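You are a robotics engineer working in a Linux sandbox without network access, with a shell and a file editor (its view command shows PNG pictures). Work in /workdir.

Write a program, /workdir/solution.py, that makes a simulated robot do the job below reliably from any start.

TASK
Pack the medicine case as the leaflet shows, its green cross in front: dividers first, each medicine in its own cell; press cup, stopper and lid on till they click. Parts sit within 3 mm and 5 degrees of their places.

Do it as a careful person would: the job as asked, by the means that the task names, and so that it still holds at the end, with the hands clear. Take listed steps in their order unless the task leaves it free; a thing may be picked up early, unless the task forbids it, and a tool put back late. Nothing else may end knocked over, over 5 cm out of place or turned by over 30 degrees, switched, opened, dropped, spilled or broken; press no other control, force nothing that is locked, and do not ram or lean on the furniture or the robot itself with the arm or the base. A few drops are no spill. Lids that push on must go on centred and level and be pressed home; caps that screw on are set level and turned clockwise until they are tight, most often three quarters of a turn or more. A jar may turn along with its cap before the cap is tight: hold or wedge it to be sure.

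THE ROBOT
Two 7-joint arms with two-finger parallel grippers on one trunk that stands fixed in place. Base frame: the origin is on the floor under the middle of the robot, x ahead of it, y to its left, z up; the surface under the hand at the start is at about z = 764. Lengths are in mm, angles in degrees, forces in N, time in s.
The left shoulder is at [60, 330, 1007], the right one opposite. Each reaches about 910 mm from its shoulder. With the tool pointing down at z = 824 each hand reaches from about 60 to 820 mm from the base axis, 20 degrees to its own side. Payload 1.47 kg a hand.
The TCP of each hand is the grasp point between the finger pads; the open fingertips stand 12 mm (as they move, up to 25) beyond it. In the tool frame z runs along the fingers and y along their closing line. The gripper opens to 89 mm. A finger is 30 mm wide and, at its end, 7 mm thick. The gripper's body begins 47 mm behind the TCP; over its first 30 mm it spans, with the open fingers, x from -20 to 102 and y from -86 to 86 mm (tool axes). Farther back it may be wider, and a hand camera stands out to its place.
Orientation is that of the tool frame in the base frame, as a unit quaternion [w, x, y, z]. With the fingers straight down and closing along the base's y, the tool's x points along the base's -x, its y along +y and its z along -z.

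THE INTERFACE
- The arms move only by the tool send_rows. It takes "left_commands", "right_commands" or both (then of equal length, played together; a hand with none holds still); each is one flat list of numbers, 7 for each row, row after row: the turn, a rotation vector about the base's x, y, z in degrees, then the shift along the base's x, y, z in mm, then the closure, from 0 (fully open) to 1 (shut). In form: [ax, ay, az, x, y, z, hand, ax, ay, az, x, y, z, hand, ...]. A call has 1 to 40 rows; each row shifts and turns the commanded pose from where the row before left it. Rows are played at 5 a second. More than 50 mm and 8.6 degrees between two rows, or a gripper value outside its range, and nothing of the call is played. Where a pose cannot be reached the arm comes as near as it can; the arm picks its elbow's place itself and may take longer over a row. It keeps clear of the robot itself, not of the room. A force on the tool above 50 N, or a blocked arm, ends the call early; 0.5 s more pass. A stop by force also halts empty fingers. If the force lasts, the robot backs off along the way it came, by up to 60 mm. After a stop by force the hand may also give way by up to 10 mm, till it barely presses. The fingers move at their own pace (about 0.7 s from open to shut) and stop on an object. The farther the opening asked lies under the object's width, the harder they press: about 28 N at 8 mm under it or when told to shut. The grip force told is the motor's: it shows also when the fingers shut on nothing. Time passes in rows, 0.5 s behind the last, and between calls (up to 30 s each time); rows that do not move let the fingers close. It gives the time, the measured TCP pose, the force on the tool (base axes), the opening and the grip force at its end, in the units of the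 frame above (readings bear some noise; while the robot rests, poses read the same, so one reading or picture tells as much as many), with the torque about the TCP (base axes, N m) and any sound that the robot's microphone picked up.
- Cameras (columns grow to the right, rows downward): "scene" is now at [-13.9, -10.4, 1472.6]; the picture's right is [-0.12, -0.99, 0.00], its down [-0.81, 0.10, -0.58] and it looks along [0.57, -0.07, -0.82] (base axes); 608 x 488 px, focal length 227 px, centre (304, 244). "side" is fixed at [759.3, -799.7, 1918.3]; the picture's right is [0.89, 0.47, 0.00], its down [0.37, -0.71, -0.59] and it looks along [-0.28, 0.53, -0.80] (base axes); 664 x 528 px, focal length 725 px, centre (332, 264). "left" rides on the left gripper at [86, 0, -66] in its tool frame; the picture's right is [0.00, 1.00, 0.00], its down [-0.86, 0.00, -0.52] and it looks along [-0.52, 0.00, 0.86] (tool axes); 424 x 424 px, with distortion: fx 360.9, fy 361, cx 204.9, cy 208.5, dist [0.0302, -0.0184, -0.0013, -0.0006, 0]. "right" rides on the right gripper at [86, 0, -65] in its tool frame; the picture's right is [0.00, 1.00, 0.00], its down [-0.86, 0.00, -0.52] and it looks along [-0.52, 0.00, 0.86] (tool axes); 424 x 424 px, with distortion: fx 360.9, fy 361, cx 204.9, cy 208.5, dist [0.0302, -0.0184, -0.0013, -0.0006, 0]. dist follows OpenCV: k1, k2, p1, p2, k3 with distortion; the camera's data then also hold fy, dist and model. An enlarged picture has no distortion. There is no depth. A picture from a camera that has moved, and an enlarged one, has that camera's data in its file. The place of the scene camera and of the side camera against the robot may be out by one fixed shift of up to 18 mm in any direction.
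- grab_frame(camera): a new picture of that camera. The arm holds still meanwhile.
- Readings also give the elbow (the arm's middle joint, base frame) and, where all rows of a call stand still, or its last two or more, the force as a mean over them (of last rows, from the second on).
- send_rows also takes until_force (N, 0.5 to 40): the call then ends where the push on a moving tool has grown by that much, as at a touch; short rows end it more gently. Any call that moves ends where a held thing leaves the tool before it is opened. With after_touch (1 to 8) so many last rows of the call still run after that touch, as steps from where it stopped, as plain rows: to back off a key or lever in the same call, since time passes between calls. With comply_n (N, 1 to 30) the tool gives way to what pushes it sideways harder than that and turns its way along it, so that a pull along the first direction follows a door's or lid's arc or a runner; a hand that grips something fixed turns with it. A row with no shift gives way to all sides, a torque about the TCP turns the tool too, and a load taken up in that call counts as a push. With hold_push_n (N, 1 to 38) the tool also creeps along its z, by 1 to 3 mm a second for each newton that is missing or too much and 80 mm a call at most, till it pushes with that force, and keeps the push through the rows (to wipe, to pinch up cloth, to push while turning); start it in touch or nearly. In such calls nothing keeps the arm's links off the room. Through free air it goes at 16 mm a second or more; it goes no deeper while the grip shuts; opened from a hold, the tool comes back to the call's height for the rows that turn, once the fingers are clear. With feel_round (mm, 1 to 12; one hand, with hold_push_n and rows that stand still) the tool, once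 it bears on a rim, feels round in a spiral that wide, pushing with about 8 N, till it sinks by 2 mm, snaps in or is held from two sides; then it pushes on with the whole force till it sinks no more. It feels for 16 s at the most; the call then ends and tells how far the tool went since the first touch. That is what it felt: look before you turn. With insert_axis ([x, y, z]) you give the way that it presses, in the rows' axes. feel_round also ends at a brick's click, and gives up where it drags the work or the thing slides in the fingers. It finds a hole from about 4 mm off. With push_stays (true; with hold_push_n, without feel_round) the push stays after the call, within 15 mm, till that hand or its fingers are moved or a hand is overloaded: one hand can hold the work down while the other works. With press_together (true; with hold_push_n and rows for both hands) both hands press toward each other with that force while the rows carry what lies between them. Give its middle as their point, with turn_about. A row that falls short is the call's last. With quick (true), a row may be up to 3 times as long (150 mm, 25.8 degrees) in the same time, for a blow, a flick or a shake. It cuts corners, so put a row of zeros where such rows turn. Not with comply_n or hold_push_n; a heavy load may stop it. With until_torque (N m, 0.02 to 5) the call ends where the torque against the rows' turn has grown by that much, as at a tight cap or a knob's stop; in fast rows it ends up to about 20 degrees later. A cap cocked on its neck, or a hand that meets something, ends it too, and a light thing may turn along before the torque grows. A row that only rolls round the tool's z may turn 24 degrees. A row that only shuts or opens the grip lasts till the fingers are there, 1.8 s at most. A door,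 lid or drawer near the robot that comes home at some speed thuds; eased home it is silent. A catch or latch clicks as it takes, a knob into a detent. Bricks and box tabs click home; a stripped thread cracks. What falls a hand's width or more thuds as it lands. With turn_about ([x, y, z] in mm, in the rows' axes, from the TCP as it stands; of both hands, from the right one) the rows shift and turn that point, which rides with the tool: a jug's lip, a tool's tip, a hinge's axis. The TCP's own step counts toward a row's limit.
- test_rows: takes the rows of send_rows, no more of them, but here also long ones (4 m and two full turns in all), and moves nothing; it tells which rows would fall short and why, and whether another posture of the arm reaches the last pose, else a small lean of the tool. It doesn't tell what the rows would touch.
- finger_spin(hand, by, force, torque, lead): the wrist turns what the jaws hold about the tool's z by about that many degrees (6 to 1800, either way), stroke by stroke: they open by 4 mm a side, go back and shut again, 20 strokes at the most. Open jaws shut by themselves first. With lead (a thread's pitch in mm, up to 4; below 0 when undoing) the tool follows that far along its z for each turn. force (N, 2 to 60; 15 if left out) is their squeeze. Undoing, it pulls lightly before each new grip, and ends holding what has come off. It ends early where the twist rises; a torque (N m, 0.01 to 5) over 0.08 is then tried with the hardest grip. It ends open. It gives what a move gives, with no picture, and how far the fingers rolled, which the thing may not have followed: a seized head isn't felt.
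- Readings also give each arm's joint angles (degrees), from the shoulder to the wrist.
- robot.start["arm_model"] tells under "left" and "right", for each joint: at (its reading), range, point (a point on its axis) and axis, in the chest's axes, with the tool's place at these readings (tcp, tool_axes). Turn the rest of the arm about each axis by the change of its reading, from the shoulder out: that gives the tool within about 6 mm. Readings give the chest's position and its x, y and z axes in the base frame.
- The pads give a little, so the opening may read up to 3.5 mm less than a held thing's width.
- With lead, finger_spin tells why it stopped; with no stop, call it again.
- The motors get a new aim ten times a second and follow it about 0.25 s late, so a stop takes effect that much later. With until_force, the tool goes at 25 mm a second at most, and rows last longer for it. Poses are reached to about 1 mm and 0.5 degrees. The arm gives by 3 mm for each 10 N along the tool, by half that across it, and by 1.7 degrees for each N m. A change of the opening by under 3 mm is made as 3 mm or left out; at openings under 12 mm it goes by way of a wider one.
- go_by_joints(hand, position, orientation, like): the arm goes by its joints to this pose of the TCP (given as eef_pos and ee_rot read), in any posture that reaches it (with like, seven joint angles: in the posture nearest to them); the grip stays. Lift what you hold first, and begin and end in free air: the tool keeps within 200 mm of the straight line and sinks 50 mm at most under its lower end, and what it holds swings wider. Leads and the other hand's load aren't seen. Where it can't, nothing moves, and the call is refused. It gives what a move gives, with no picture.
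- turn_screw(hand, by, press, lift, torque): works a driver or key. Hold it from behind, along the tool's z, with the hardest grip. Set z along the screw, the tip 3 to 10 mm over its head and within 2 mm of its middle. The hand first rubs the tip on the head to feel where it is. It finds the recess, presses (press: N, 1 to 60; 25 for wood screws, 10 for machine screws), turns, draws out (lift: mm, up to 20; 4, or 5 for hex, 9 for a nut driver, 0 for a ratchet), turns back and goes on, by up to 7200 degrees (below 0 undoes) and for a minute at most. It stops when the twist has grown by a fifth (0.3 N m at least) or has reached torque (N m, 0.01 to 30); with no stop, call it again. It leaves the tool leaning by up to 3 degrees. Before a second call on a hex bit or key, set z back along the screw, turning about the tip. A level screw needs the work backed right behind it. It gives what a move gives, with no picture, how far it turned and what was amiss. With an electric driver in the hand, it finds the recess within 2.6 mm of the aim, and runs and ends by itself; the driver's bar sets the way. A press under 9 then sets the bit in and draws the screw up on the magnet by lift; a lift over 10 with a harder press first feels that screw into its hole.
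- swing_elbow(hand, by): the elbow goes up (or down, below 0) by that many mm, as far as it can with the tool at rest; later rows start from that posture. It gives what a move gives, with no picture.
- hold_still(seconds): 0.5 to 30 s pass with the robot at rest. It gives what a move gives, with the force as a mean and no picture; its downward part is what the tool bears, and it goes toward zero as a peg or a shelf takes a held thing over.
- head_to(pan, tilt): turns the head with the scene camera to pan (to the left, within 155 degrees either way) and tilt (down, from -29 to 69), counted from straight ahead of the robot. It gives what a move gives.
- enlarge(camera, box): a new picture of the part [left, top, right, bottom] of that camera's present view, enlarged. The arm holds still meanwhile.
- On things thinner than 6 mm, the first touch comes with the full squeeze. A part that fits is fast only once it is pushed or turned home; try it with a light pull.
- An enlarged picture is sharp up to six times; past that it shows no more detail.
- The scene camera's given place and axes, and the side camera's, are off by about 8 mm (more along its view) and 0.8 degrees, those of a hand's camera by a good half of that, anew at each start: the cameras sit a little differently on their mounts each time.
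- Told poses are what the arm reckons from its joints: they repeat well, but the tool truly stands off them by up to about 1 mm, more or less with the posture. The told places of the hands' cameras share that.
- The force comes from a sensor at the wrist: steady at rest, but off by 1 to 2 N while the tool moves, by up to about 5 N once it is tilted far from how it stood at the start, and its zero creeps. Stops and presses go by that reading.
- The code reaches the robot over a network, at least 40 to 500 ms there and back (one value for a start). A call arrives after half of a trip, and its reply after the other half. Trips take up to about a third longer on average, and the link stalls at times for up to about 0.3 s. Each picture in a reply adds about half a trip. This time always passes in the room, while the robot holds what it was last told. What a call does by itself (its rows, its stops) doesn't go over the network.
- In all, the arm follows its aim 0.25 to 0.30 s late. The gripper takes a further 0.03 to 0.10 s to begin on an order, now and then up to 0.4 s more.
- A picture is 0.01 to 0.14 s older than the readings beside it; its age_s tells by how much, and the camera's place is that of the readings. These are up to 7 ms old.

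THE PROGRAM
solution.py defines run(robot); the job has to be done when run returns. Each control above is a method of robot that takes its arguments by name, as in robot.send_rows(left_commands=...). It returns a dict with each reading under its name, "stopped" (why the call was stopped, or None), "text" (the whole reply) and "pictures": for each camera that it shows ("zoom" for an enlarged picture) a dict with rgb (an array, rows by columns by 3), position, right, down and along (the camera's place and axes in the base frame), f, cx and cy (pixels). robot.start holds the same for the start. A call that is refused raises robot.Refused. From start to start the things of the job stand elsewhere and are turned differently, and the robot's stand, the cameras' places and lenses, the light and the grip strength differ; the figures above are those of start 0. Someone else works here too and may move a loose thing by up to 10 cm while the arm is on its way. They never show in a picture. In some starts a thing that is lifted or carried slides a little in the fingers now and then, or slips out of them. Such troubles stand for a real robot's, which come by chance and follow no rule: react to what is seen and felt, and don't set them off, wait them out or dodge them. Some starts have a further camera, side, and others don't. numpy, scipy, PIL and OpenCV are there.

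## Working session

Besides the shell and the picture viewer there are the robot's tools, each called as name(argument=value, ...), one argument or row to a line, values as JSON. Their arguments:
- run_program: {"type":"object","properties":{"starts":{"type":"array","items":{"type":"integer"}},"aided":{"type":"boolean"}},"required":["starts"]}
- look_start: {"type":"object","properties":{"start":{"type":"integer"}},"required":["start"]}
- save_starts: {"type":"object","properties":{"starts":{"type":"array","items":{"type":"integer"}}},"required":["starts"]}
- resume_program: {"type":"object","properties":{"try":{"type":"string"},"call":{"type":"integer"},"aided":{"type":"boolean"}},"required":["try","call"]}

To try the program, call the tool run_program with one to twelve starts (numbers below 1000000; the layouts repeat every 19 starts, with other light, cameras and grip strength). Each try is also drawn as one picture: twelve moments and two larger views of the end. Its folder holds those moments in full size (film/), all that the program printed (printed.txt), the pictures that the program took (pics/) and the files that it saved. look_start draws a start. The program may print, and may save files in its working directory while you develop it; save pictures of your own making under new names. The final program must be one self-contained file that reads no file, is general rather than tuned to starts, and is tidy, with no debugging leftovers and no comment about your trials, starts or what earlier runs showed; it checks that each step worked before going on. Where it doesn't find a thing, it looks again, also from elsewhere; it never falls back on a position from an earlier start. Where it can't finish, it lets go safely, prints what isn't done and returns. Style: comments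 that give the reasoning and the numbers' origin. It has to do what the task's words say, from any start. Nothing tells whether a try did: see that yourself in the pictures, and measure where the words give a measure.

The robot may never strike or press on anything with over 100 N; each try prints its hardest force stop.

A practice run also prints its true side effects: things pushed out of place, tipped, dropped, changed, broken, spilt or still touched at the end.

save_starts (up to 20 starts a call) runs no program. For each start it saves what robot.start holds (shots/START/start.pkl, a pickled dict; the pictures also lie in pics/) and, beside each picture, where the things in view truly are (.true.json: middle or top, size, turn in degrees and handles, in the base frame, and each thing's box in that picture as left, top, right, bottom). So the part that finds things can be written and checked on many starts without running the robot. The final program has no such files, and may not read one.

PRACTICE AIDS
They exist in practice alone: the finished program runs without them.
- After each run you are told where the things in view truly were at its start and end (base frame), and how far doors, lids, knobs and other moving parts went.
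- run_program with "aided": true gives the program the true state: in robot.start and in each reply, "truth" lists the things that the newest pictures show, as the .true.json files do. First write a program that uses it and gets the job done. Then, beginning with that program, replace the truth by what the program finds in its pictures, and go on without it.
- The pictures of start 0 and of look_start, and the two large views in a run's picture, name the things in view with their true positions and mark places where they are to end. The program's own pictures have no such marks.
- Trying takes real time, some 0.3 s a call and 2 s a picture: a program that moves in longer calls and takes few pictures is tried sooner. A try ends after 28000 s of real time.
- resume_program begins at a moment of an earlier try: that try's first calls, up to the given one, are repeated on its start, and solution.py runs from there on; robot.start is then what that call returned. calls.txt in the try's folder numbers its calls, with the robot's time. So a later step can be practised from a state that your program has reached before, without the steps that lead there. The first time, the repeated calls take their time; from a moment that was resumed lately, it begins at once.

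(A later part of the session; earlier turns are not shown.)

```bash
cd /workdir && cat src/h_job.py | head -c 29000
```

```text
# ------------------------------------------------------------------------- choosing the grip

HOVER = 45.0                # takes the fingertips clear of any part that they held
APART = 170.0               # from so far back along its tool, a hand comes to the other one

# A tool pose at a part: its cost, the pose, the part's pose (as turned) and the fingers' opening.
Stance = collections.namedtuple("Stance", "cost tool at opening")
# How to move a part: the arm, its hold, its Stance for taking, and where the part is to go.
Plan = collections.namedtuple("Plan", "cost arm hold take goal")


def way_out(tool):
    """Upward, as nearly as the fingers can go without moving sideways against the part."""
    return unit(Z - tool[:3, 1] * tool[2, 1])


def lean_cost(tools):
    """A tool works best pointing down and closing level; past 76 and 46 degrees it is no use."""
    lean = np.degrees(np.arccos(np.clip(-tools[..., 2, 2], -1, 1)))
    slope = np.degrees(np.arcsin(np.clip(np.abs(tools[..., 2, 1]), 0, 1)))
    return np.where((lean < 76) & (slope < 46), (lean / 22) ** 1.5 + (slope / 10) ** 2, np.inf)


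def alike(part, T):
    """The poses that the part's symmetry makes the same as T."""
    if part.kind == "round" and tilt(T) > 0.5:      # so that at one of them the fingers close level
        T = T @ pose(R=turn(Z, heading(T[2, :2])))
    return T @ part.symmetries


def resting(part, R, spot):
    """The part turned by R, with its middle over the spot and its lowest point as high as that."""
    middle = R @ part.shape.middle
    return pose(spot - [middle[0], middle[1], (part.shape.points @ R[2]).min()], R)


class Planner(Workcell):

    def goal(self, part):
        return (self.case @ self.front if part.base is None else part.base.pose) @ part.goal

    def stance(self, arm, part, T, hold, grip, obstacles, bound=np.inf, lift=HOVER):
        """The best Stance, if one costs less than `bound`, to have the part at T in this grip."""
        ats = alike(part, T)
        costs, best = lean_cost(ats @ grip), None
        for k in np.argsort(costs):
            if costs[k] >= bound:
                break
            tool = ats[k] @ grip
            above = shifted(tool, way_out(tool) * lift)
            joints = arm.posture(tool)
            if joints is None:
                continue
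            cost = costs[k] + (joints[6] / 150) ** 4 + max(0, arm.stretch(above) - 600) / 60
            if cost >= bound or arm.posture(above) is None:
                continue
            # The fingers open 9 mm a side where they can, else 4.5; while the opening is small,
            # their tips stand lower.
            for extra, penalty in ((18, 0), (9, 1)):
                opening, room = min(max(hold.width + extra, 14), FULL_OPENING), 6
                for rise, width in ((0, hold.width), (0, opening), (20, opening), (40, opening)):
                    if room > 1.2 and cost + penalty + 0.5 * (6 - room) < bound:
                        T = shifted(tool, way_out(tool) * rise)
                        room = self.room(arm, T, joints, obstacles, width, room)
                if room > 1.2 and cost + penalty + 0.5 * (6 - room) < bound:
                    best = Stance(cost + penalty + 0.5 * (6 - room), tool, ats[k], opening)
                    bound = best.cost
        return best

    def plans(self, part, T, goals, arms):
        """For each goal that the part can be brought to from T, the best Plan; None is mid-air."""
        obstacles, ats = self.obstacles(part), alike(part, T)
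        ways = [(hold.cost + 3 * (arm is not arms[0]), arm, hold, grip)
                for arm in arms for hold, grip in part.grips]
        floor = np.array([cost + lean_cost(ats @ grip).min() for cost, _, _, grip in ways])

        @functools.lru_cache(maxsize=None)
        def take(k):
            return self.stance(ways[k][1], part, T, *ways[k][2:], obstacles)

        for goal in goals:
            best, bound = None, np.inf
            least = floor + [0 if goal is None else lean_cost(alike(part, goal) @ w[3]).min() for w in ways]
            for k in np.argsort(least):
                if least[k] >= bound:
                    break
                if take(k):
                    cost, arm, hold, grip = ways[k]
                    cost += take(k).cost
                    if goal is not None:
                        put = self.stance(arm, part, goal, hold, grip, obstacles, bound - cost, lift=100)
                        cost += put.cost if put else np.inf
                    if cost < bound:
                        best, bound = Plan(cost, arm, hold, take(k), goal), cost
            if best:
                yield best

    def free_spots(self, part, near):
        """Points on the board with room round them, the nearest first."""
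        things = self.things(part)
        spots = [apply(self.case, [x, y, 0]) for x in range(-70, 190, 35) for y in range(-375, 380, 50)]
        spots = [p for p in spots if clearance(p[None] + Z * 10, things, 150) > part.shape.radius + 15]
        return sorted(spots, key=lambda p: np.linalg.norm(p - near))

    def ways_home(self, part):
        """Plans that bring the part to its place, or else into a better pose for that, best first."""
        near = apply(part.pose, part.shape.middle)
        arms = self.arms_by_distance(near)
        handy = np.array([480, arms[0].side * 230, near[2]])    # where that arm can lean every way
        spots = self.free_spots(part, (near + handy) / 2)[:28:2]
        direct = list(self.plans(part, part.pose, [self.goal(part)], arms))
        yield from (plan for plan in direct if plan.cost < 9 or tilt(part.pose) < 45)
        if part.kind != "divider":
            yield from self.plans(part, part.pose, [pose(spot) for spot in spots], arms)
        yield from direct
        if part.kind in ("round", "carton"):
            sides = [turn(Z, yaw) @ turn(axis, 90) for axis in (Y, X) for yaw in range(0, 360, 45)]
            lying = [resting(part, R, spot) for spot in spots[::3] for R in sides]
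            for plan in self.plans(part, part.pose, lying, arms):
                spot = np.r_[apply(plan.goal, part.shape.middle)[:2], self.case[2, 3]]
                if any(self.plans(part, plan.goal, [pose(spot)], arms)):
                    yield plan
            handier = [resting(part, part.pose[:3, :3], spot) for spot in self.free_spots(part, handy)[:8]
                       if np.linalg.norm(spot - handy) < np.linalg.norm(near - handy) - 60]
            yield from self.plans(part, part.pose, handier, arms)
        yield from self.plans(part, part.pose, [None], arms)

    def meeting(self, giver):
        """Where one hand shall offer its part to the other: its pose, and the other's hold and grip."""
        part, taker, obstacles = giver.held, self.other(giver), self.obstacles()
        hand = [(gripper(round(giver.opening + 18))[1], inverse(giver.in_hand))]
        grips, options = [], []
        for hold, grip in part.grips:
            put = self.stance(taker, part, self.goal(part), hold, grip, obstacles, lift=100)
            grips += [(put.cost + hold.cost, hold, g) for g in part.symmetries @ grip if put and all(
                clearance(apply(g @ pose(-Z * back), gripper(round(width))[2]), hand, 9) > 8
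                for back, width in ((0, hold.width + 18), (HOVER, FULL_OPENING)))]
        # Each hand leans in from its own side, above a free spot.
        middle = np.array([450, 0, self.case[2, 3]])
        spots = self.free_spots(part, middle)[:12:4] + [middle]
        for (k, spot), height, yaw, lean, roll in itertools.product(
                enumerate(spots), (130, 200), (-30, 0, 30), (35, 45, 55), range(0, 360, 30)):
            offer = pose(spot + Z * height, pointing_down(taker.side * 90 + yaw, lean) @ turn(Z, roll))
            for cost, hold, grip in grips:
                tool = offer @ giver.in_hand @ grip
                options.append((cost + k + height / 60 + angle_between(tool[:3, 2], giver.side * Y - Z) / 10,
                                offer, tool, hold, grip))
        for _, offer, tool, hold, grip in sorted(options, key=lambda item: item[0])[:1500]:
            far = tool @ pose(-Z * APART)
            poses = ((giver, offer), (giver, offer @ pose(-Z * APART)), (taker, tool), (taker, far))
            joints = [arm.posture(T) for arm, T in poses]
            if (all(j is not None for j in joints)
                    and all(self.room(arm, T, j, obstacles, enough=25) >= 25 for (arm, T), j in zip(poses, joints))
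                    and self.room(taker, far, joints[3], [giver.body(joints[0])], FULL_OPENING, 25) >= 25):
                return offer, hold, grip
        raise Trouble(f"the {part.name} can't be handed over")


# ---------------------------------------------------------------------------------- the job

NEAR_ENOUGH, STRAIGHT_ENOUGH = 1.9, 3.0     # of the 3 mm and 5 degrees; the rest is for measuring
FIRMEST_IN_GRIP = 27.0                      # under a harder push a part slides between the pads
MOST_ROUNDS = 12                            # for one part; a slip and standing it up take three
HARDEST_PUSH = 46.5                         # push fits take up to 45 N; at 50 N the robot stops


class Job(Planner):

    # ---- taking

    def close_on(self, arm, part, hold, stance):
        """Goes in from where the hand hovers and closes the fingers; backs out if that goes wrong."""
        hover = arm.aim
        arm.open_to(stance.opening)
        met = arm.move(stance.tool, step=5, touch=5)
        if not met:
            if hold.bite < 0:
                arm.move(stance.tool @ pose(Z * 6), step=1, touch=2.5)
            arm.open_to(hold.width - hold.squeeze)
        self.note("closed", part, met, arm.opening, float(arm.reading("gripper_force")), difference(arm.pose, stance.tool))
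        if met or not arm.grips(hold):
            arm.open_to(stance.opening)
            arm.move(hover, step=15)
            raise Trouble(f"the fingers did not get hold of the {part.name}")
        arm.held, arm.hold, arm.in_hand = part, hold, inverse(arm.aim) @ stance.at

    def take(self, part, plan):
        arm, tool = plan.arm, plan.take.tool
        self.open_wide(arm)
        self.travel(arm, shifted(tool, way_out(tool) * HOVER))
        # A last look from just above: someone may have moved it.
        view, others = self.picture(arm), self.things(part)
        seen = judge(part, fit(part.shape, part.pose, [view], free(3, 0.5, 0, 1), others)[0], [view], others)
        self.note("hover", part, seen)
        if merit(seen) < 0.55 or gap_between(part, seen.pose, part.pose) > 3:
            raise Trouble(f"the {part.name} is not where it was")
        self.close_on(arm, part, plan.hold, plan.take)
        if part.kind == "divider" and tilt(part.pose) < 5 and not self.in_case(part.pose[:3, 3]):
            self.furniture.append((Shape(box(40, 1.3 * part.shape.radius, (0, RACK))), part.pose))
        arm.move(shifted(tool, Z * 8), shifted(tool, Z * 16), shifted(tool, Z * HOVER), step=15)

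    def hand_over(self, giver):
        """Passes the held part to the other hand, and returns that arm."""
        part, taker = giver.held, self.other(giver)
        offer, hold, grip = self.meeting(giver)
        self.travel(giver, offer)
        self.open_wide(taker)
        self.travel(taker, offer @ giver.in_hand @ grip @ pose(-Z * APART), may_park=False)
        far = taker.aim
        try:
            self.measure_held(giver, zoom=1)
            at = giver.pose @ giver.in_hand
            taker.move(at @ grip @ pose(-Z * HOVER), step=20)
            at = fit(part.shape, at, [self.picture(taker)], free(1.5, 1.5, 0.5, 0.5), self.things())[0]
            self.close_on(taker, part, hold, Stance(0, at @ grip, at, hold.width + 18))
        except Trouble:
            taker.move(far, step=20)
            raise
        giver.held = None
        giver.open_to(giver.hold.width + 18)
        giver.move(giver.aim @ pose(-Z * 20), giver.aim @ pose(-Z * APART), step=20)
        self.travel(giver, self.parked(giver), may_park=False)
        return taker

    # ---- placing

    def watch(self, arm, goal):
        """Brings the other hand's camera to see the held part from the side; returns its zoom."""
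        part, tool = arm.held, goal @ inverse(arm.in_hand)
        points = np.vstack([apply(shifted(goal, Z * z), part.shape.surface[::7]) for z in (part.entry, 80)])
        screens = self.things() + [(gripper(round(arm.opening))[1], shifted(tool, Z * 80))]

        def edge_on(sight):
            return (part.kind == "divider") * 12 * max(0, 0.45 - abs(sight @ goal[:3, 0]))

        self.open_wide(self.other(arm))
        for distance in (420, 520):
            try:
                self.face(self.other(arm), points, distance, 52, edge_on, screens, may_park=False)
                return 0.55 * distance / (part.shape.radius + 45)
            except Trouble:
                pass
        return None

    def both_views(self, arm, zoom):
        return [self.picture(arm)] + ([self.picture(self.other(arm), zoom)] if zoom else [])

    def measure_held(self, arm, zoom):
        """Finds how the part sits in the fingers now. Between the pads it can slide and swing."""
        part, views = arm.held, self.both_views(arm, zoom)
        tool, others = arm.pose, self.things()
        freedom = np.kron(np.eye(2), tool[:3, :3]) * [4, 0.6, 4, 1, 5, 1]

        def fitted(in_hand):
            return judge(part, fit(part.shape, tool @ in_hand, views, freedom, others)[0], views, others)

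        best = fitted(arm.in_hand)
        slid = difference(inverse(tool) @ best.pose, arm.in_hand)
        if best.edges < 0.5 or np.abs(slid).max() > 2.5:
            pivot = pose(apply(arm.in_hand, arm.hold.point))
            for x, z, swing in itertools.product((-6, 0, 6), (0, 7), (-24, -12, 0, 12, 24)):
                start = nudged(pivot, np.array([x, 0, z, 0, swing, 0])) @ inverse(pivot) @ arm.in_hand
                best = max(best, fitted(start), key=merit)
        self.note("held", part, best, difference(inverse(tool) @ best.pose, arm.in_hand))
        if merit(best) < 0.55 or not arm.grips(arm.hold):
            raise Trouble(f"the {part.name} is not to be seen in the fingers")
        arm.in_hand = inverse(tool) @ best.pose
        return views

    def line_up(self, arm, zoom, put, turned):
        """The tool's pose that sets the held part down truly; `turned` is None for a free spot.

        What the part goes onto is refitted in the same views, so that the arms' errors cancel.
        """
        part, views = arm.held, self.measure_held(arm, zoom)
        if turned is None:
            return put.at @ inverse(arm.in_hand)
        held = [(part.shape, arm.pose @ arm.in_hand)]
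        self.follow_case(views, held)
        if part.base:
            others = self.things(part.base) + held
            part.base.pose = fit(*part.base.thing, views, free(2, 0.3, 0, 0), others)[0]
        return self.goal(part) @ turned @ inverse(arm.in_hand)

    def put(self, arm, goal, for_good):
        """Carries the held part over the goal, lines it up by sight, and sets it down by feel."""
        part = arm.held
        put = self.stance(arm, part, goal, arm.hold, inverse(arm.in_hand), self.obstacles(), lift=100)
        if put is None:
            raise Trouble(f"the {part.name} can't be set down the way it is held")
        turned, entry = (inverse(goal) @ put.at, part.entry + 4) if for_good else (None, 8)
        high = next((z for z in range(30, 100, 10) if clearance(
            apply(shifted(put.at, Z * z), part.shape.surface), self.obstacles(), 20) >= 20), 100)
        self.travel(arm, shifted(put.tool, Z * high))
        zoom = self.watch(arm, put.at)
        tool = self.line_up(arm, zoom, put, turned)
        joints = arm.posture(tool, margin=0.3)
        if joints is None or self.room(arm, tool, joints, self.obstacles(), put.opening) < 0.5:
            raise Trouble(f"the {part.name} has slid too far in the fingers")
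        if arm.move(shifted(tool, Z * high), shifted(tool, Z * entry), step=5, touch=4):
            arm.move(shifted(tool, Z * high), step=15)
            raise Trouble(f"the {part.name} met something on its way down")
        sounds = len(self.link.sounds)
        for _ in range(5):
            tool = self.line_up(arm, zoom, put, turned)
            arm.move(shifted(tool, Z * entry))
            unloaded = arm.force[2]
            arm.move(*[shifted(tool, Z * z) for z in (5, 4, 3, 2, 1, 0, -1, -2, -3)], step=2.5, touch=4)
            short = arm.pose[2, 3] - tool[2, 3]
            self.note("down", part, short, arm.force - [0, 0, unloaded], difference(arm.pose, tool))
            if short < (5 if part.clicks and for_good else 2):
                break
            arm.move(shifted(tool, Z * entry), step=10)
        else:
            arm.move(shifted(tool, Z * high), step=15)
            raise Trouble(f"the {part.name} does not go in")
        if part.clicks and for_good:
            part.clicked = self.press(arm, unloaded, FIRMEST_IN_GRIP, tool[2, 3] - 4, sounds)
        part.pose = tool @ arm.in_hand
        self.let_go(arm, put.opening)
        if for_good:
            self.open_wide(arm)
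            self.inspect([self.joined(part)], self.both_views(arm, zoom))

    def let_go(self, arm, opening):
        arm.held.last_seen = apply(arm.held.pose, arm.held.shape.middle)
        arm.held = None
        arm.open_to(opening)
        arm.move(shifted(arm.aim, way_out(arm.aim) * HOVER), step=10)

    # ---- pressing home

    def press(self, arm, unloaded, most, lowest, sounds):
        """Pushes down harder and harder, up to `most` N or down to `lowest`; True once it clicks.

        Under the push the arm gives by 0.3 to 1 mm a newton, and not only upward: left alone it
        would drag the part sideways. So each step allows for what the arm gave at the last.
        """
        at, push = arm.aim, 0.0
        for _ in range(14):
            if len(self.link.sounds) > sounds or push > most - 1 or at[2, 3] < lowest:
                break
            given = difference(arm.pose, arm.aim)
            if push < 3:
                aim = shifted(arm.aim, -Z * 2.5)
            else:
                aim = nudged(at, -given * min(2 * push, push + 8, most) / push)
            arm.move(aim, aim, step=2)
            at, push = pose([*at[:2, 3], arm.pose[2, 3]], at[:3, :3]), arm.force[2] - unloaded
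            self.note("press", None, round(push, 1), round(at[2, 3] - lowest - 4, 1), difference(arm.pose, at), arm.force[:2], self.link.sounds[sounds:])
        arm.move(at, step=3)
        return any("thud" not in sound for sound in self.link.sounds[sounds:])

    def press_with_fingertips(self, part):
        top = apply(part.pose, Z * part.shape.points[:, 2].max())
        for arm in self.arms_by_distance(top):
            options = [pose(top + Z * fingertip(0), pointing_down(yaw)) for yaw in range(0, 360, 90)]
            for tool in sorted(options, key=lambda T: np.linalg.norm(difference(T, arm.aim)[3:])):
                joints = arm.posture(shifted(tool, Z * 25), margin=0.6)
                if joints is None or self.room(arm, tool, joints, self.obstacles(part), 1) < 2:
                    continue
                self.travel(arm, shifted(tool, Z * 25))
                arm.open_to(0)
                unloaded, sounds = arm.force[2], len(self.link.sounds)
                if arm.move(shifted(tool, Z * -4), step=2, touch=4):
                    part.clicked = self.press(arm, unloaded, HARDEST_PUSH, tool[2, 3] - 8, sounds)
                part.pressed = True
                arm.move(shifted(tool, Z * 25), step=10)
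                return self.joined(part)
        raise Trouble(f"the {part.name} is out of reach for pressing")

    # ---- checking

    def is_home(self, part, slack=0.0):
        """Whether the part is at its place, or no more than `slack` above it."""
        goal = self.goal(part)
        off = apply(part.pose, part.shape.middle) - apply(goal, part.shape.middle)
        self.note("off", part, off, turn_between(part, part.pose, goal))
        off[2] -= np.clip(off[2], 0, slack)
        # What sits in slots or has clicked on is held true, and only has to be at the right one.
        allowed = [2.5, 2.5, 1.3] if part.kind == "divider" or part.clicks else [1, 1, 1.5]
        return (np.linalg.norm(off / allowed) < NEAR_ENOUGH
                and turn_between(part, part.pose, goal) < STRAIGHT_ENOUGH + slack)

    @staticmethod
    def joined(part):
        """The part, or once it has clicked onto a bottle, that bottle with it."""
        if part.clicked and part.base:
            part.base.join(part)
            return part.base
        return part

    def settle(self, part):
        """Notes whether the part, as just measured, is packed."""
        part.packed = self.is_home(part) and (part.clicked or not part.clicks)

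    def inspect(self, parts, views):
        """Checks parts that should be at their places; what isn't surely so gets a closer look."""
        self.follow_case(views)
        for part in parts:
            seen = best_fit(part, [part.pose], views, self.things(part))
            self.note("inspect", part, seen)
            part.packed = False
            if merit(seen) > 0.75:
                part.pose = seen.pose
                self.settle(part)

    # ---- trouble

    def set_aside(self, arm):
        """Sets the held part down by feel, as it is held: on a free spot if there is a way to one."""
        part = arm.held
        R = (arm.aim @ arm.in_hand)[:3, :3]
        for spot in self.free_spots(part, arm.aim[:3, 3])[:8]:
            above = resting(part, R, spot + Z * 40) @ inverse(arm.in_hand)
            joints = arm.posture(above)
            if joints is not None and self.room(arm, above, joints, self.obstacles()) >= CLEAR:
                with contextlib.suppress(Trouble):
                    self.travel(arm, above)
                    break
        lowest = apply(arm.aim @ arm.in_hand, part.shape.points)[:, 2].min()
        arm.move(shifted(arm.aim, Z * (self.case[2, 3] - BOARD_STEP - 4 - lowest)), step=3, touch=4)
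        part.pose = arm.pose @ arm.in_hand
        self.let_go(arm, arm.hold.width + 12)

    def recover(self):
        """Frees the hands after trouble. What has slipped out is looked for under the hand."""
        for arm in self.arms:
            if arm.held and arm.grips(arm.hold):
                with contextlib.suppress(Trouble):
                    self.set_aside(arm)
            if arm.held:
                part, arm.held = arm.held, None
                part.pose, part.last_seen = None, apply(arm.pose @ arm.in_hand, part.shape.middle)
                arm.open_to(arm.hold.width + 12)
                with contextlib.suppress(Trouble):
                    arm.move(shifted(arm.aim, Z * HOVER), step=15)

    def make_room(self, part):
        """Moves the nearest loose part away from one that the fingers can't get at."""
        def gap(other):
            return clearance(apply(other.pose, other.shape.surface), [part.thing], 100)

        loose = [p for p in self.parts if p is not part and p.pose is not None and not p.packed
                 and p.kind in ("round", "carton") and gap(p) < 100]
        for other in sorted(loose, key=gap)[:2]:
            self.locate(other)
            spots = [pose(spot) for spot in self.free_spots(other, other.last_seen)
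                     if np.linalg.norm(spot - part.last_seen) > 180]
            for plan in self.plans(other, other.pose, spots[:14], self.arms_by_distance(other.last_seen)):
                self.take(other, plan)
                return self.put(plan.arm, plan.goal, for_good=False)
        raise Trouble(f"there is no way to take the {part.name}")

    # ---- the steps

    def advance(self, part):
        """Measures the part and does the next thing that it needs."""
        self.locate(part)
        self.settle(part)
        if part.packed:
            return
        if part.clicks and not part.pressed and self.is_home(part, slack=5):
            return self.press_with_fingertips(part)
        part.clicked = part.pressed = False
        plan = next(self.ways_home(part), None)
        if plan is None:
            return self.make_room(part)
        goal = self.goal(part)
        for_good = plan.goal is None or np.allclose(plan.goal, goal)
        self.note("plan", part, plan.arm.name, round(plan.cost, 1), plan.hold.width, for_good, plan.goal is None,
                  round(angle_between(plan.take.tool[:3, 2], -Z)))
        self.take(part, plan)
        if plan.goal is None:
            self.put(self.hand_over(plan.arm), goal, for_good)
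        else:
            self.put(plan.arm, plan.goal, for_good)

    def review(self):
        """Later work may have shifted the medicines, and the lid will hide them: checks them all."""
        medicines = [p for p in self.parts if p.kind != "divider" and not p.clicks]
        self.inspect(medicines, self.look_round(apply(self.case, CASE.points + Z * 30), 340, 3, (), zoom=1.25))
        return all(part.packed for part in medicines)

    def pack(self):
        """Works on the first part that isn't packed, round after round, until none is left."""
        self.get_ready()
        self.survey()
        rounds, reviewed = collections.Counter(), False
        while part := next((p for p in self.parts if not p.packed), None):
            rounds[part] += 1
            if rounds[part] > MOST_ROUNDS:
                raise Trouble(f"the {part.name} could not be packed")
            try:
                if part.kind == "lid" and not reviewed:
                    reviewed = self.review()
                else:
                    self.advance(part)
            except Trouble as trouble:
                print(f"{part.name}: {trouble}")
                self.recover()

    def stand_clear(self):
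        self.recover()
        for arm in self.arms:
            with contextlib.suppress(Trouble):
                self.travel(arm, self.parked(arm))


def run(robot):
    job = Job(robot)
    try:
        job.pack()
        print("The case is packed and shut.")
    except Trouble as trouble:
        print(f"Stopped: {trouble}. Not done:", ", ".join(p.name for p in job.parts if not p.packed))
    if job.case is not None:
        job.stand_clear()
```

```bash
cd /workdir && cat src/c_vision.py src/d_arm.py
```

```text
# ------------------------------------------------------------------------------------ seeing

# Middle and spread of the hue, least and most saturation and most brightness of the parts'
# colours, measured against the case's white. The wood has hue 25 to 31 and saturation under 0.52.
COLOURS = {"brown": (12, 13, 0.3, 2, 0.45), "orange": (23, 11, 0.64, 2, 9),
           "yellow": (46, 9, 0.55, 2, 9), "green": (122, 28, 0.25, 2, 9),
           "teal": (172, 14, 0.28, 2, 9), "blue": (219, 15, 0.3, 2, 9),
           "purple": (276, 24, 0.25, 2, 9), "pink": (341, 17, 0.27, 0.54, 9),
           "red": (1, 11, 0.53, 2, 9), "wood": (28, 8, 0.32, 0.6, 9)}


class Camera:
    """What is learnt about one camera: its seat on its mount, its carrier's error, its white."""

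    def __init__(self, name):
        self.name, self.seat, self.offset = name, np.eye(4), np.eye(4)
        self.white = np.float32([200, 195, 185])        # warm white, until the case has been seen


class View:
    """One undistorted picture with its camera's pose, and the (shape, pose) of the grippers."""

    def __init__(self, picture, camera, grippers=()):
        self.camera, self.grippers = camera, list(grippers)
        self.rgb = picture["rgb"].astype(np.float32)
        axes = np.array([picture["right"], picture["down"], picture["along"]]).T
        self.told = pose(picture["position"], Rotation.from_matrix(axes).as_matrix())
        self.f, self.centre = picture["f"], np.array([picture["cx"], picture["cy"]]) - 0.5
        self.size = np.array(self.rgb.shape[1::-1])
        # In logarithms an edge is as strong in shade as in light.
        self.log = cv2.GaussianBlur(np.log(self.rgb + 14), (0, 0), 0.8)
        self.masks = {}

    @property
    def pose(self):
        return self.camera.offset @ self.told @ self.camera.seat

    @property
    def eye(self):
        return self.pose[:3, 3]

    def project(self, points, camera_pose=None):
        q = apply(inverse(self.pose if camera_pose is None else camera_pose), points)
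        return self.centre + self.f * q[..., :2] / np.maximum(q[..., 2:], 1)

    def on_level(self, pixels, z):
        """Where the rays through these pixels meet the height z."""
        pixels = np.asarray(pixels, float)
        rays = np.c_[(pixels - self.centre) / self.f, np.ones(len(pixels))] @ self.pose[:3, :3].T
        return self.eye + rays * (z - self.eye[2]) / np.minimum(rays[:, 2:], -0.01)

    def pixels_per_mm(self, point):
        return self.f / max(apply(inverse(self.pose), point)[2], 1)

    def contains(self, pixels, border=0):
        return ((pixels >= border) & (pixels <= self.size - 1 - border)).all(-1)

    def mask(self, colour):
        """From 0 to 1 for each pixel: how surely it has this colour."""
        if colour not in self.masks:
            rgb = cv2.GaussianBlur(self.rgb + 1, (0, 0), 1.0) / self.camera.white
            hue, saturation, value = cv2.split(cv2.cvtColor(rgb, cv2.COLOR_RGB2HSV))
            if colour == "white":       # the tablecloth is pale too, but 8 % short of green
                pinkness = (rgb[..., 0] + rgb[..., 2]) / 2 / rgb[..., 1] - 1
                tests = [(0.04 - np.abs(pinkness)) / 0.025, (0.22 - saturation) / 0.06,
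                         (value - 0.35) / 0.1]
            else:
                middle, spread, dull, vivid, brightest = COLOURS[colour]
                tests = [(spread - np.abs((hue - middle + 180) % 360 - 180)) / 4,
                         (saturation - dull) / 0.08, (vivid - saturation) / 0.08,
                         (brightest - value) / 0.08, (value - 0.1) / 0.05]
            self.masks[colour] = np.clip(0.5 + np.min(tests, axis=0), 0, 1)
        return self.masks[colour]

    def silhouette(self, things):
        image = np.zeros(self.rgb.shape[:2], np.uint8)
        for shape, T in things:
            paint(image, self.project, shape, T)
        return image


def paint(image, project, shape, T):
    for solid in shape.solids:
        corners = np.clip(project(apply(T, solid.points)), -9000, 9000)
        cv2.fillConvexPoly(image, cv2.convexHull((corners * 8).astype(np.int32)), 1, shift=3)


def sample(image, pixels):
    pixels = pixels.astype(np.float32)
    return cv2.remap(image, pixels[..., 0], pixels[..., 1], cv2.INTER_LINEAR,
                     borderMode=cv2.BORDER_REPLICATE)


def smooth_rows(rows, sigma):
    return cv2.GaussianBlur(rows, (2 * math.ceil(3 * sigma) + 1, 1), sigma,
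                            borderType=cv2.BORDER_REPLICATE)


class Traces:
    """A model's visible edges in one view, and what the picture holds along a line across each.

    `strength[i, k]` tells how much the picture looks like an edge at `offsets[k]` pixels from the
    i-th edge point; `slopes[i]` how far that point moves across its edge as the pose is nudged.
    """

    def __init__(self, view, shape, T, others, reach):
        self.view, self.scale = view, view.pixels_per_mm(apply(T, shape.middle))
        local, along, outward, colours = shape.edges(apply(inverse(T), view.eye))
        points = apply(T, local)
        pixels = view.project(points)
        tangents = view.project(apply(T, local + along)) - pixels
        keep = view.contains(pixels, 3) & (np.linalg.norm(tangents, axis=1) > 0.15 * self.scale)
        keep[keep] = ~hidden(view.eye, points[keep], [(shape, T)], 0.25)
        keep[keep] = ~hidden(view.eye, points[keep], list(others) + view.grippers, -0.7)
        self.local, self.points, self.pixels = local[keep], points[keep], pixels[keep]
        self.count, self.colours = int(keep.sum()), colours[keep]
        if not self.count:
            return
        tangents = unit(tangents[keep])
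        normals = tangents[:, ::-1] * [1, -1]
        out = view.project(self.points + outward[keep] @ T[:3, :3].T) - self.pixels
        self.normals = normals * np.where((normals * out).sum(1) < 0, -1, 1)[:, None]
        self.half = int(reach * self.scale) + 6
        self.offsets = np.arange(-self.half, self.half + 1)
        self.line = self.pixels[:, None] + self.offsets[:, None] * self.normals[:, None]
        span = float(np.clip(0.5 * self.scale, 0.8, 2.5))    # averaging along the edge, for grain
        profile = sum(sample(view.log, self.line + k * span * tangents[:, None])
                      for k in (-1, 0, 1)) / 3
        self.gradient = np.linalg.norm(np.gradient(profile, axis=1), axis=2)
        # Wood grain and shading are soft slopes: only what stands out from its flanks counts.
        crisp = self.gradient - cv2.erode(self.gradient, np.ones((1, 7), np.uint8))
        self.strength = (crisp / (crisp + 0.03)).astype(np.float32)
        about = apply(T, shape.middle)
        moves = [np.broadcast_to(axis, self.points.shape) for axis in (X, Y, Z)]
        moves += [np.cross(axis, self.points - about) * math.pi / 180 for axis in (X, Y, Z)]
        self.slopes = np.array([((view.project(self.points + 0.1 * m) - self.pixels)
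                                 * self.normals).sum(1) * 10 for m in moves]).T

    def colour_steps(self, width):
        """High where the part's colour lies just inside an outline and not just outside it."""
        steps = np.zeros_like(self.strength)
        width = max(2, round(width * self.scale))
        kernel = np.r_[np.ones(width), 0, -np.ones(width)].astype(np.float32)[None] / width
        for colour in set(self.colours) - {None}:
            rows = self.colours == colour
            steps[rows] = cv2.filter2D(sample(self.view.mask(colour), self.line[rows]), -1, kernel,
                                       borderType=cv2.BORDER_REPLICATE)
        return steps

    def nearest_edges(self, within):
        """For each point the offset (px) of the best edge about `within` mm of it, and its worth."""
        g = self.gradient
        peaks = np.zeros(g.shape, bool)
        peaks[:, 1:-1] = (g[:, 1:-1] >= g[:, :-2]) & (g[:, 1:-1] > g[:, 2:])
        nearness = np.exp(-0.5 * (self.offsets / max(within * self.scale, 0.9)) ** 2)
        worth = peaks * self.strength * nearness
        rows, k = np.arange(self.count), np.clip(worth.argmax(1), 1, len(self.offsets) - 2)
        left, top, right = g[rows, k - 1], g[rows, k], g[rows, k + 1]
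        fraction = np.clip((right - left) / (2 * (2 * top - left - right) + 1e-9), -0.5, 0.5)
        return self.offsets[k] + fraction, worth[rows, k]


def moved(shape, T, step):
    """T shifted by step[:3] and turned by step[3:] about the shape's middle."""
    about = apply(T, shape.middle)
    return nudged(pose(about), step) @ pose(-about) @ T


def fit(shape, T, views, freedom, others=(), search=True):
    """The pose near T at which the model's edges lie best on the pictures' edges, and how well.

    The columns of `freedom` (6 x n) are the steps by which T may be wrong. They are searched at
    random, ever more narrowly, for the best sum of edge and colour evidence; least squares on the
    nearest edges then finishes. The quality is the mean edge strength at the model's edges.
    """
    random, start = np.random.default_rng(0), T
    to_free = np.linalg.pinv(freedom)
    span = np.linalg.norm(freedom[:3], axis=0) + np.linalg.norm(freedom[3:], axis=0) * shape.radius / 80
    widest = span.max()

    def traces(reach):
        found = [Traces(view, shape, T, others, reach) for view in views]
        return [t for t in found if t.count > 5]

    def drift():
        return to_free @ np.r_[apply(T, shape.middle) - apply(start, shape.middle),
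                               difference(T, start)[3:]]

    reach = widest
    while search and reach > 0.9:
        seen = traces(1.6 * reach)
        if not seen:
            return T, 0.0
        best, spread = np.zeros(len(span)), np.minimum(1, reach / span)
        for narrowing in (1, 0.5, 0.25):
            blur = max(reach * narrowing / 7, 0.2)
            tries = best + random.uniform(-1, 1, (700, len(span))) * spread * narrowing
            tries[0] = best
            score = -0.01 * ((tries + drift()) ** 2).sum(1)
            for t in seen:
                rows = np.arange(0, t.count, 1 + t.count // 220)
                width = max(blur * t.scale, 0.6)
                edges = cv2.dilate(t.strength, np.ones((1, 2 * int(width) + 1), np.uint8))
                evidence = smooth_rows(edges, width) + t.colour_steps(4 * blur)
                k = np.rint(tries @ (t.slopes[rows] @ freedom).T).astype(int) + t.half
                score += evidence[rows, np.clip(k, 0, 2 * t.half)].mean(1) / len(seen)
            best = tries[score.argmax()]
        T = moved(shape, T, freedom @ best)
        reach *= 0.45
    for within in (0.9, 0.6, 0.4, 0.3):
        seen = traces(3 * within)
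        if not seen:
            return T, 0.0
        A, b = [np.eye(len(span))], [-drift()]
        for t in seen:
            offset, worth = t.nearest_edges(within)
            weight = np.sqrt(worth) / max(0.4 * t.scale, 0.7)
            A.append(t.slopes @ freedom * weight[:, None])
            b.append(offset * weight)
        T = moved(shape, T, freedom @ np.linalg.lstsq(np.vstack(A), np.concatenate(b), rcond=None)[0])
    seen = traces(1)
    worth = [t.nearest_edges(0.4)[1] for t in seen]
    return T, float(np.concatenate(worth).mean()) if seen else 0.0


def free(shift, rise, tilt, yaw):
    """Freedom for `fit`, in the base's axes; what is given as 0 is held fixed."""
    steps = np.diag([shift, shift, rise, tilt, tilt, yaw]).astype(float)
    return steps[:, steps.any(0)]



def calibrate(shape, views, poses):
    """Sets the camera's seat from views of one fixed thing, and returns that thing's pose.

    `poses` are the fits in the single views, which disagree as long as the seat is wrong. The
    unknowns are scaled by how wrong each may be: the seat by the interface's 4 mm and 0.5 degrees,
    the thing (which stands level) by much more, each told pose of the arm by a little.
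    """
    seen = []
    for view, T in zip(views, poses):
        t = Traces(view, shape, T, (), 1)
        offset, worth = t.nearest_edges(0.4)
        seen.append((t.local, t.pixels + offset[:, None] * t.normals, t.normals, np.sqrt(worth) * 0.7))
    scale = np.r_[[4] * 3, [0.5] * 3, [30] * 3, 0.1, 0.1, 3, ([0.4] * 3 + [0.1] * 3) * len(views)]
    start = pose(np.mean([T[:3, 3] for T in poses], axis=0), turn(Z, heading(poses[0][:3, 0])))

    def misfit(unknowns):
        seat, thing, *errors = (unknowns * scale).reshape(-1, 6)
        seat, T, rows = nudged(np.eye(4), seat), nudged(start, thing), [unknowns]
        for view, error, (local, pixels, normals, weight) in zip(views, errors, seen):
            expected = view.project(apply(T, local), nudged(view.told, error) @ seat)
            rows.append(((expected - pixels) * normals).sum(1) * weight)
        return np.concatenate(rows)

    seat, thing = (least_squares(misfit, np.zeros(len(scale))).x * scale)[:12].reshape(2, 6)
    views[0].camera.seat = nudged(np.eye(4), seat)
    return nudged(start, thing)


# ------------------------------------------------------------------------------------- arms

FULL_OPENING = 88.9
ROW_SHIFT, ROW_TURN, MOST_ROWS = 45.0, 8.0, 40      # a little under the interface's limits
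CAMERA_AT = np.array([86.0, 0.0, -66.0])            # in the tool frame, as the interface tells
CAMERA_ALONG = np.array([-0.518, 0.0, 0.855])
WRIST_BEHIND, WRIST_ASIDE = 247.0, 76.0             # from the TCP to joint 6, from arm_model
LONGEST_REACH = 636.0                               # shoulder to joint 6; 649 is fully stretched
JOINT_MARGIN = np.array([20, 10, 20, 8, 40, 10, 20])    # the arm picks its own elbow: leave room


def fingertip(opening):
    """How far the fingertips stand beyond the TCP; they swing on links 55 mm long."""
    return math.sqrt(55 ** 2 - (opening / 2 - 9) ** 2) - 30


@functools.lru_cache(maxsize=None)
def gripper(opening):
    """The gripper in the tool frame: its fingers, the whole of it, and points all over it."""
    y, tip = opening / 2, fingertip(opening)
    pads, links = [], []
    for s in (-1, 1):
        pads += [box(31, (s * y, s * (y + 6.5)), (tip - 39, tip)),
                 box(16, (s * (y + 6.5), s * (y + 12.5)), (tip - 40, tip - 7.5))]
        knee = (52 + 0.4 * opening, -39 - 0.34 * opening)
        outline = [(13.5, y + 4.5, tip - 40), (13.5, y + 17.5, tip - 40), (6, y + 12.5, tip - 22),
                   (7, knee[0], knee[1] + 6), (7, knee[0], knee[1] - 8), (15, 20, -75), (15, 50, -85)]
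        links += [Solid([(t * a, s * b, c) for a, b, c in outline for t in (-1, 1)])]
    body = [Solid([(s * x, t * 50, z) for x, z in ((20, -47), (33, -150))
                   for s in (-1, 1) for t in (-1, 1)]),
            Solid([(x, s * 15, z) for x, z in ((68, -52), (88, -47), (103, -66), (103, -92), (30, -90),
                                               (30, -150)) for s in (-1, 1)]),     # camera, bracket
            box((-57, -30), 50, (-118, -80)),
            lathe(None, (41, -260), (41, -150), sides=12)]
    points = ([s.surface(4.5) for s in pads] + [s.surface(8) for s in links]
              + [s.surface(13) for s in body])
    return Shape(*pads, *links), Shape(*pads, *links, *body), np.vstack(points)


def capsule(a, b, radius):
    corners = unit(np.array([d for d in itertools.product((-1, 0, 1), repeat=3) if any(d)], float))
    return Solid(np.vstack([a + radius * corners, b + radius * corners]))


class Link:
    """The robot, with its latest readings and the sounds heard so far."""

    def __init__(self, robot):
        self.robot, self.readings, self.sounds = robot, dict(robot.start), []

    def call(self, control, **arguments):
        try:
            reply = getattr(self.robot, control)(**arguments)
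        except self.robot.Refused as refusal:
            raise Trouble(f"{control} was refused: {refusal}") from None
        self.readings.update(reply)
        if reply.get("heard"):
            self.sounds.append(str(reply["heard"]))
        return reply


class Arm:
    """One arm. Rows are steps from the commanded pose, so that pose is tracked in `aim`.

    `held` is None, or the part that the fingers have in the `hold`; `in_hand` is that part's pose
    in the tool frame.
    """

    def __init__(self, link, name):
        self.link, self.name, self.camera = link, name, Camera(name)
        self.side = 1 if name == "left" else -1
        start = link.robot.start
        self.model = {k: np.array(v) for k, v in start["arm_model"][name].items()}
        self.chest = pose(start["chest position"], np.array(start["chest axes"]).T)
        self.shoulder = apply(self.chest, self.model["point"][0])
        self.aim, self.asked = self.pose, self.opening
        self.held = self.hold = self.in_hand = None

    def reading(self, what):
        return np.array(self.link.readings[f"{self.name}_{what}"], float)

    @property
    def pose(self):
        w, x, y, z = self.reading("ee_rot")
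        told = pose(self.reading("eef_pos"), Rotation.from_quat([x, y, z, w]).as_matrix())
        return self.camera.offset @ told

    @property
    def opening(self):
        return float(self.reading("gripper_width"))

    @property
    def force(self):
        return self.reading("wrist_force")

    def grips(self, hold):
        """The pads give by up to 3.5 mm, and the motor pushes only against something."""
        return (max(hold.width - 4.3, 0.4) < self.opening < hold.width + 2
                and self.reading("gripper_force") > 2)

    def forward(self, joints):
        """The tool's pose at these joint angles, and each joint's axis and a point on it."""
        T, axes, points = self.chest, [], []
        turns = Rotation.from_rotvec(self.model["axis"] * (joints - self.model["at"])[:, None],
                                     degrees=True).as_matrix()
        for R, axis, point in zip(turns, self.model["axis"], self.model["point"]):
            axes.append(T[:3, :3] @ axis)
            points.append(apply(T, point))
            T = T @ pose(point - R @ point, R)
        tool = T @ pose(self.model["tcp"], self.model["tool_axes"].T)
        return tool, np.array(axes), np.array(points)

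    def bones(self, joints):
        """The shoulder, the elbow, the two wrist joints and the gripper's root."""
        tool, _, points = self.forward(joints)
        return np.vstack([points[[1, 3, 5]], apply(tool, [[0, 0, -WRIST_BEHIND], [0, 0, -150]])])

    def body(self, joints=None):
        """The whole arm as the other arm's obstacle: its links are some 100 mm thick."""
        joints = self.reading("joint angles") if joints is None else joints
        bones = self.bones(joints)
        hand = Solid(apply(self.forward(joints)[0], box((-85, 130), 230, (-150, 50)).points))
        links = [capsule(a, b, 85) for a, b in zip(bones, bones[1:])]
        return Shape(hand, *links), np.eye(4)

    def stretch(self, T):
        """The least distance from the shoulder to the wrist with which the tool can be at T."""
        d = T[:3, 3] - WRIST_BEHIND * T[:3, 2] - self.shoulder
        along = d @ T[:3, 2]
        return math.hypot(along, math.sqrt(max(d @ d - along ** 2, 0)) - WRIST_ASIDE)

    def posture(self, T, margin=1.0):
        """Joint angles for T with the elbow straight up; None if they are near their limits."""
        if not 140 + 35 * margin < self.stretch(T) < LONGEST_REACH + 10 * (1 - margin):
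            return None
        d = T[:3, 3] - WRIST_BEHIND * T[:3, 2] - self.shoulder
        joints = np.array([-self.side * heading(d), 15, 0, 100, 0, 65, 0.0])
        free = [0, 1, 3, 4, 5, 6]
        for count in range(30):
            tool, axes, points = self.forward(joints)
            if count == 0:      # begin with joint 7 on the right side of its circle
                x = T[:3, 0] - T[:3, 2] * (T[:3, 0] @ tool[:3, 2]) / max(T[:3, 2] @ tool[:3, 2], 0.3)
                joints[6] = math.degrees(math.atan2(np.cross(tool[:3, 0], x) @ axes[6],
                                                    tool[:3, 0] @ x))
                continue
            error = difference(T, tool) * [1, 1, 1, 4, 4, 4]    # a degree counts as 4 mm
            if np.abs(error).max() < 0.3:
                joints[6] = (joints[6] + 180) % 360 - 180
                low, high = self.model["range"].T
                room = np.minimum(joints - low, high - joints)
                return joints if (room > margin * JOINT_MARGIN).all() else None
            J = np.c_[np.cross(axes, tool[:3, 3] - points) * math.pi / 180, 4 * axes][free].T
            step = np.linalg.solve(J.T @ J + 0.02 * np.eye(6), J.T @ error)
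            joints[free] += step * min(1, 25 / np.abs(step).max())
            joints[3] = max(joints[3], 26)      # keep the elbow bent the usual way
        return None

    def rows_through(self, poses, step):
        told = inverse(self.camera.offset)
        rows, last = [], self.aim
        closure = float(np.clip(1 - self.asked / FULL_OPENING, 0, 1))
        for T in poses:
            d = difference(told @ T, told @ last)
            count = max(1, math.ceil(max(np.linalg.norm(d[:3]) / step,
                                         np.linalg.norm(d[3:]) / ROW_TURN)))
            rows += [[*map(float, d[3:] / count), *map(float, d[:3] / count), closure]] * count
            last = T
        return rows

    def move(self, *poses, step=ROW_SHIFT, touch=None):
        """Goes straight through the poses; with `touch` (N), True if that force ended the move."""
        rows = self.rows_through(poses, step)
        options = {"until_force": float(touch)} if touch else {}
        for first in range(0, len(rows), MOST_ROWS):
            flat = sum(rows[first:first + MOST_ROWS], [])
            reply = self.link.call("send_rows", **{f"{self.name}_commands": flat}, **options)
            short = [text for key, text in reply.items() if "out of reach" in key]
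            if reply["stopped"] or short:
                self.aim = self.pose        # after a stop the robot commands where it has got to
                if touch and "as much as was asked" in str(reply["stopped"]):
                    return True
                raise Trouble(f"the {self.name} arm stopped: {reply['stopped'] or short[0]}")
        self.aim = poses[-1]
        return False

    def open_to(self, width):
        self.asked = min(width, FULL_OPENING)
        self.move(self.aim)

    def raise_elbow(self):
        """The elbow wanders sideways under rows; `posture` and `bones` count on its being up."""
        clean = self.posture(self.aim, margin=0)
        if clean is not None and np.abs(self.reading("joint angles") - clean)[2:].max() > 30:
            self.link.call("swing_elbow", hand=self.name, by=150)

    def go_by_joints(self, T):
        told = inverse(self.camera.offset) @ T
        x, y, z, w = Rotation.from_matrix(told[:3, :3]).as_quat()
        self.link.call("go_by_joints", hand=self.name, position=told[:3, 3].tolist(),
                       orientation=[w, x, y, z], like=self.posture(T, margin=0).tolist())
        self.aim = self.pose
```

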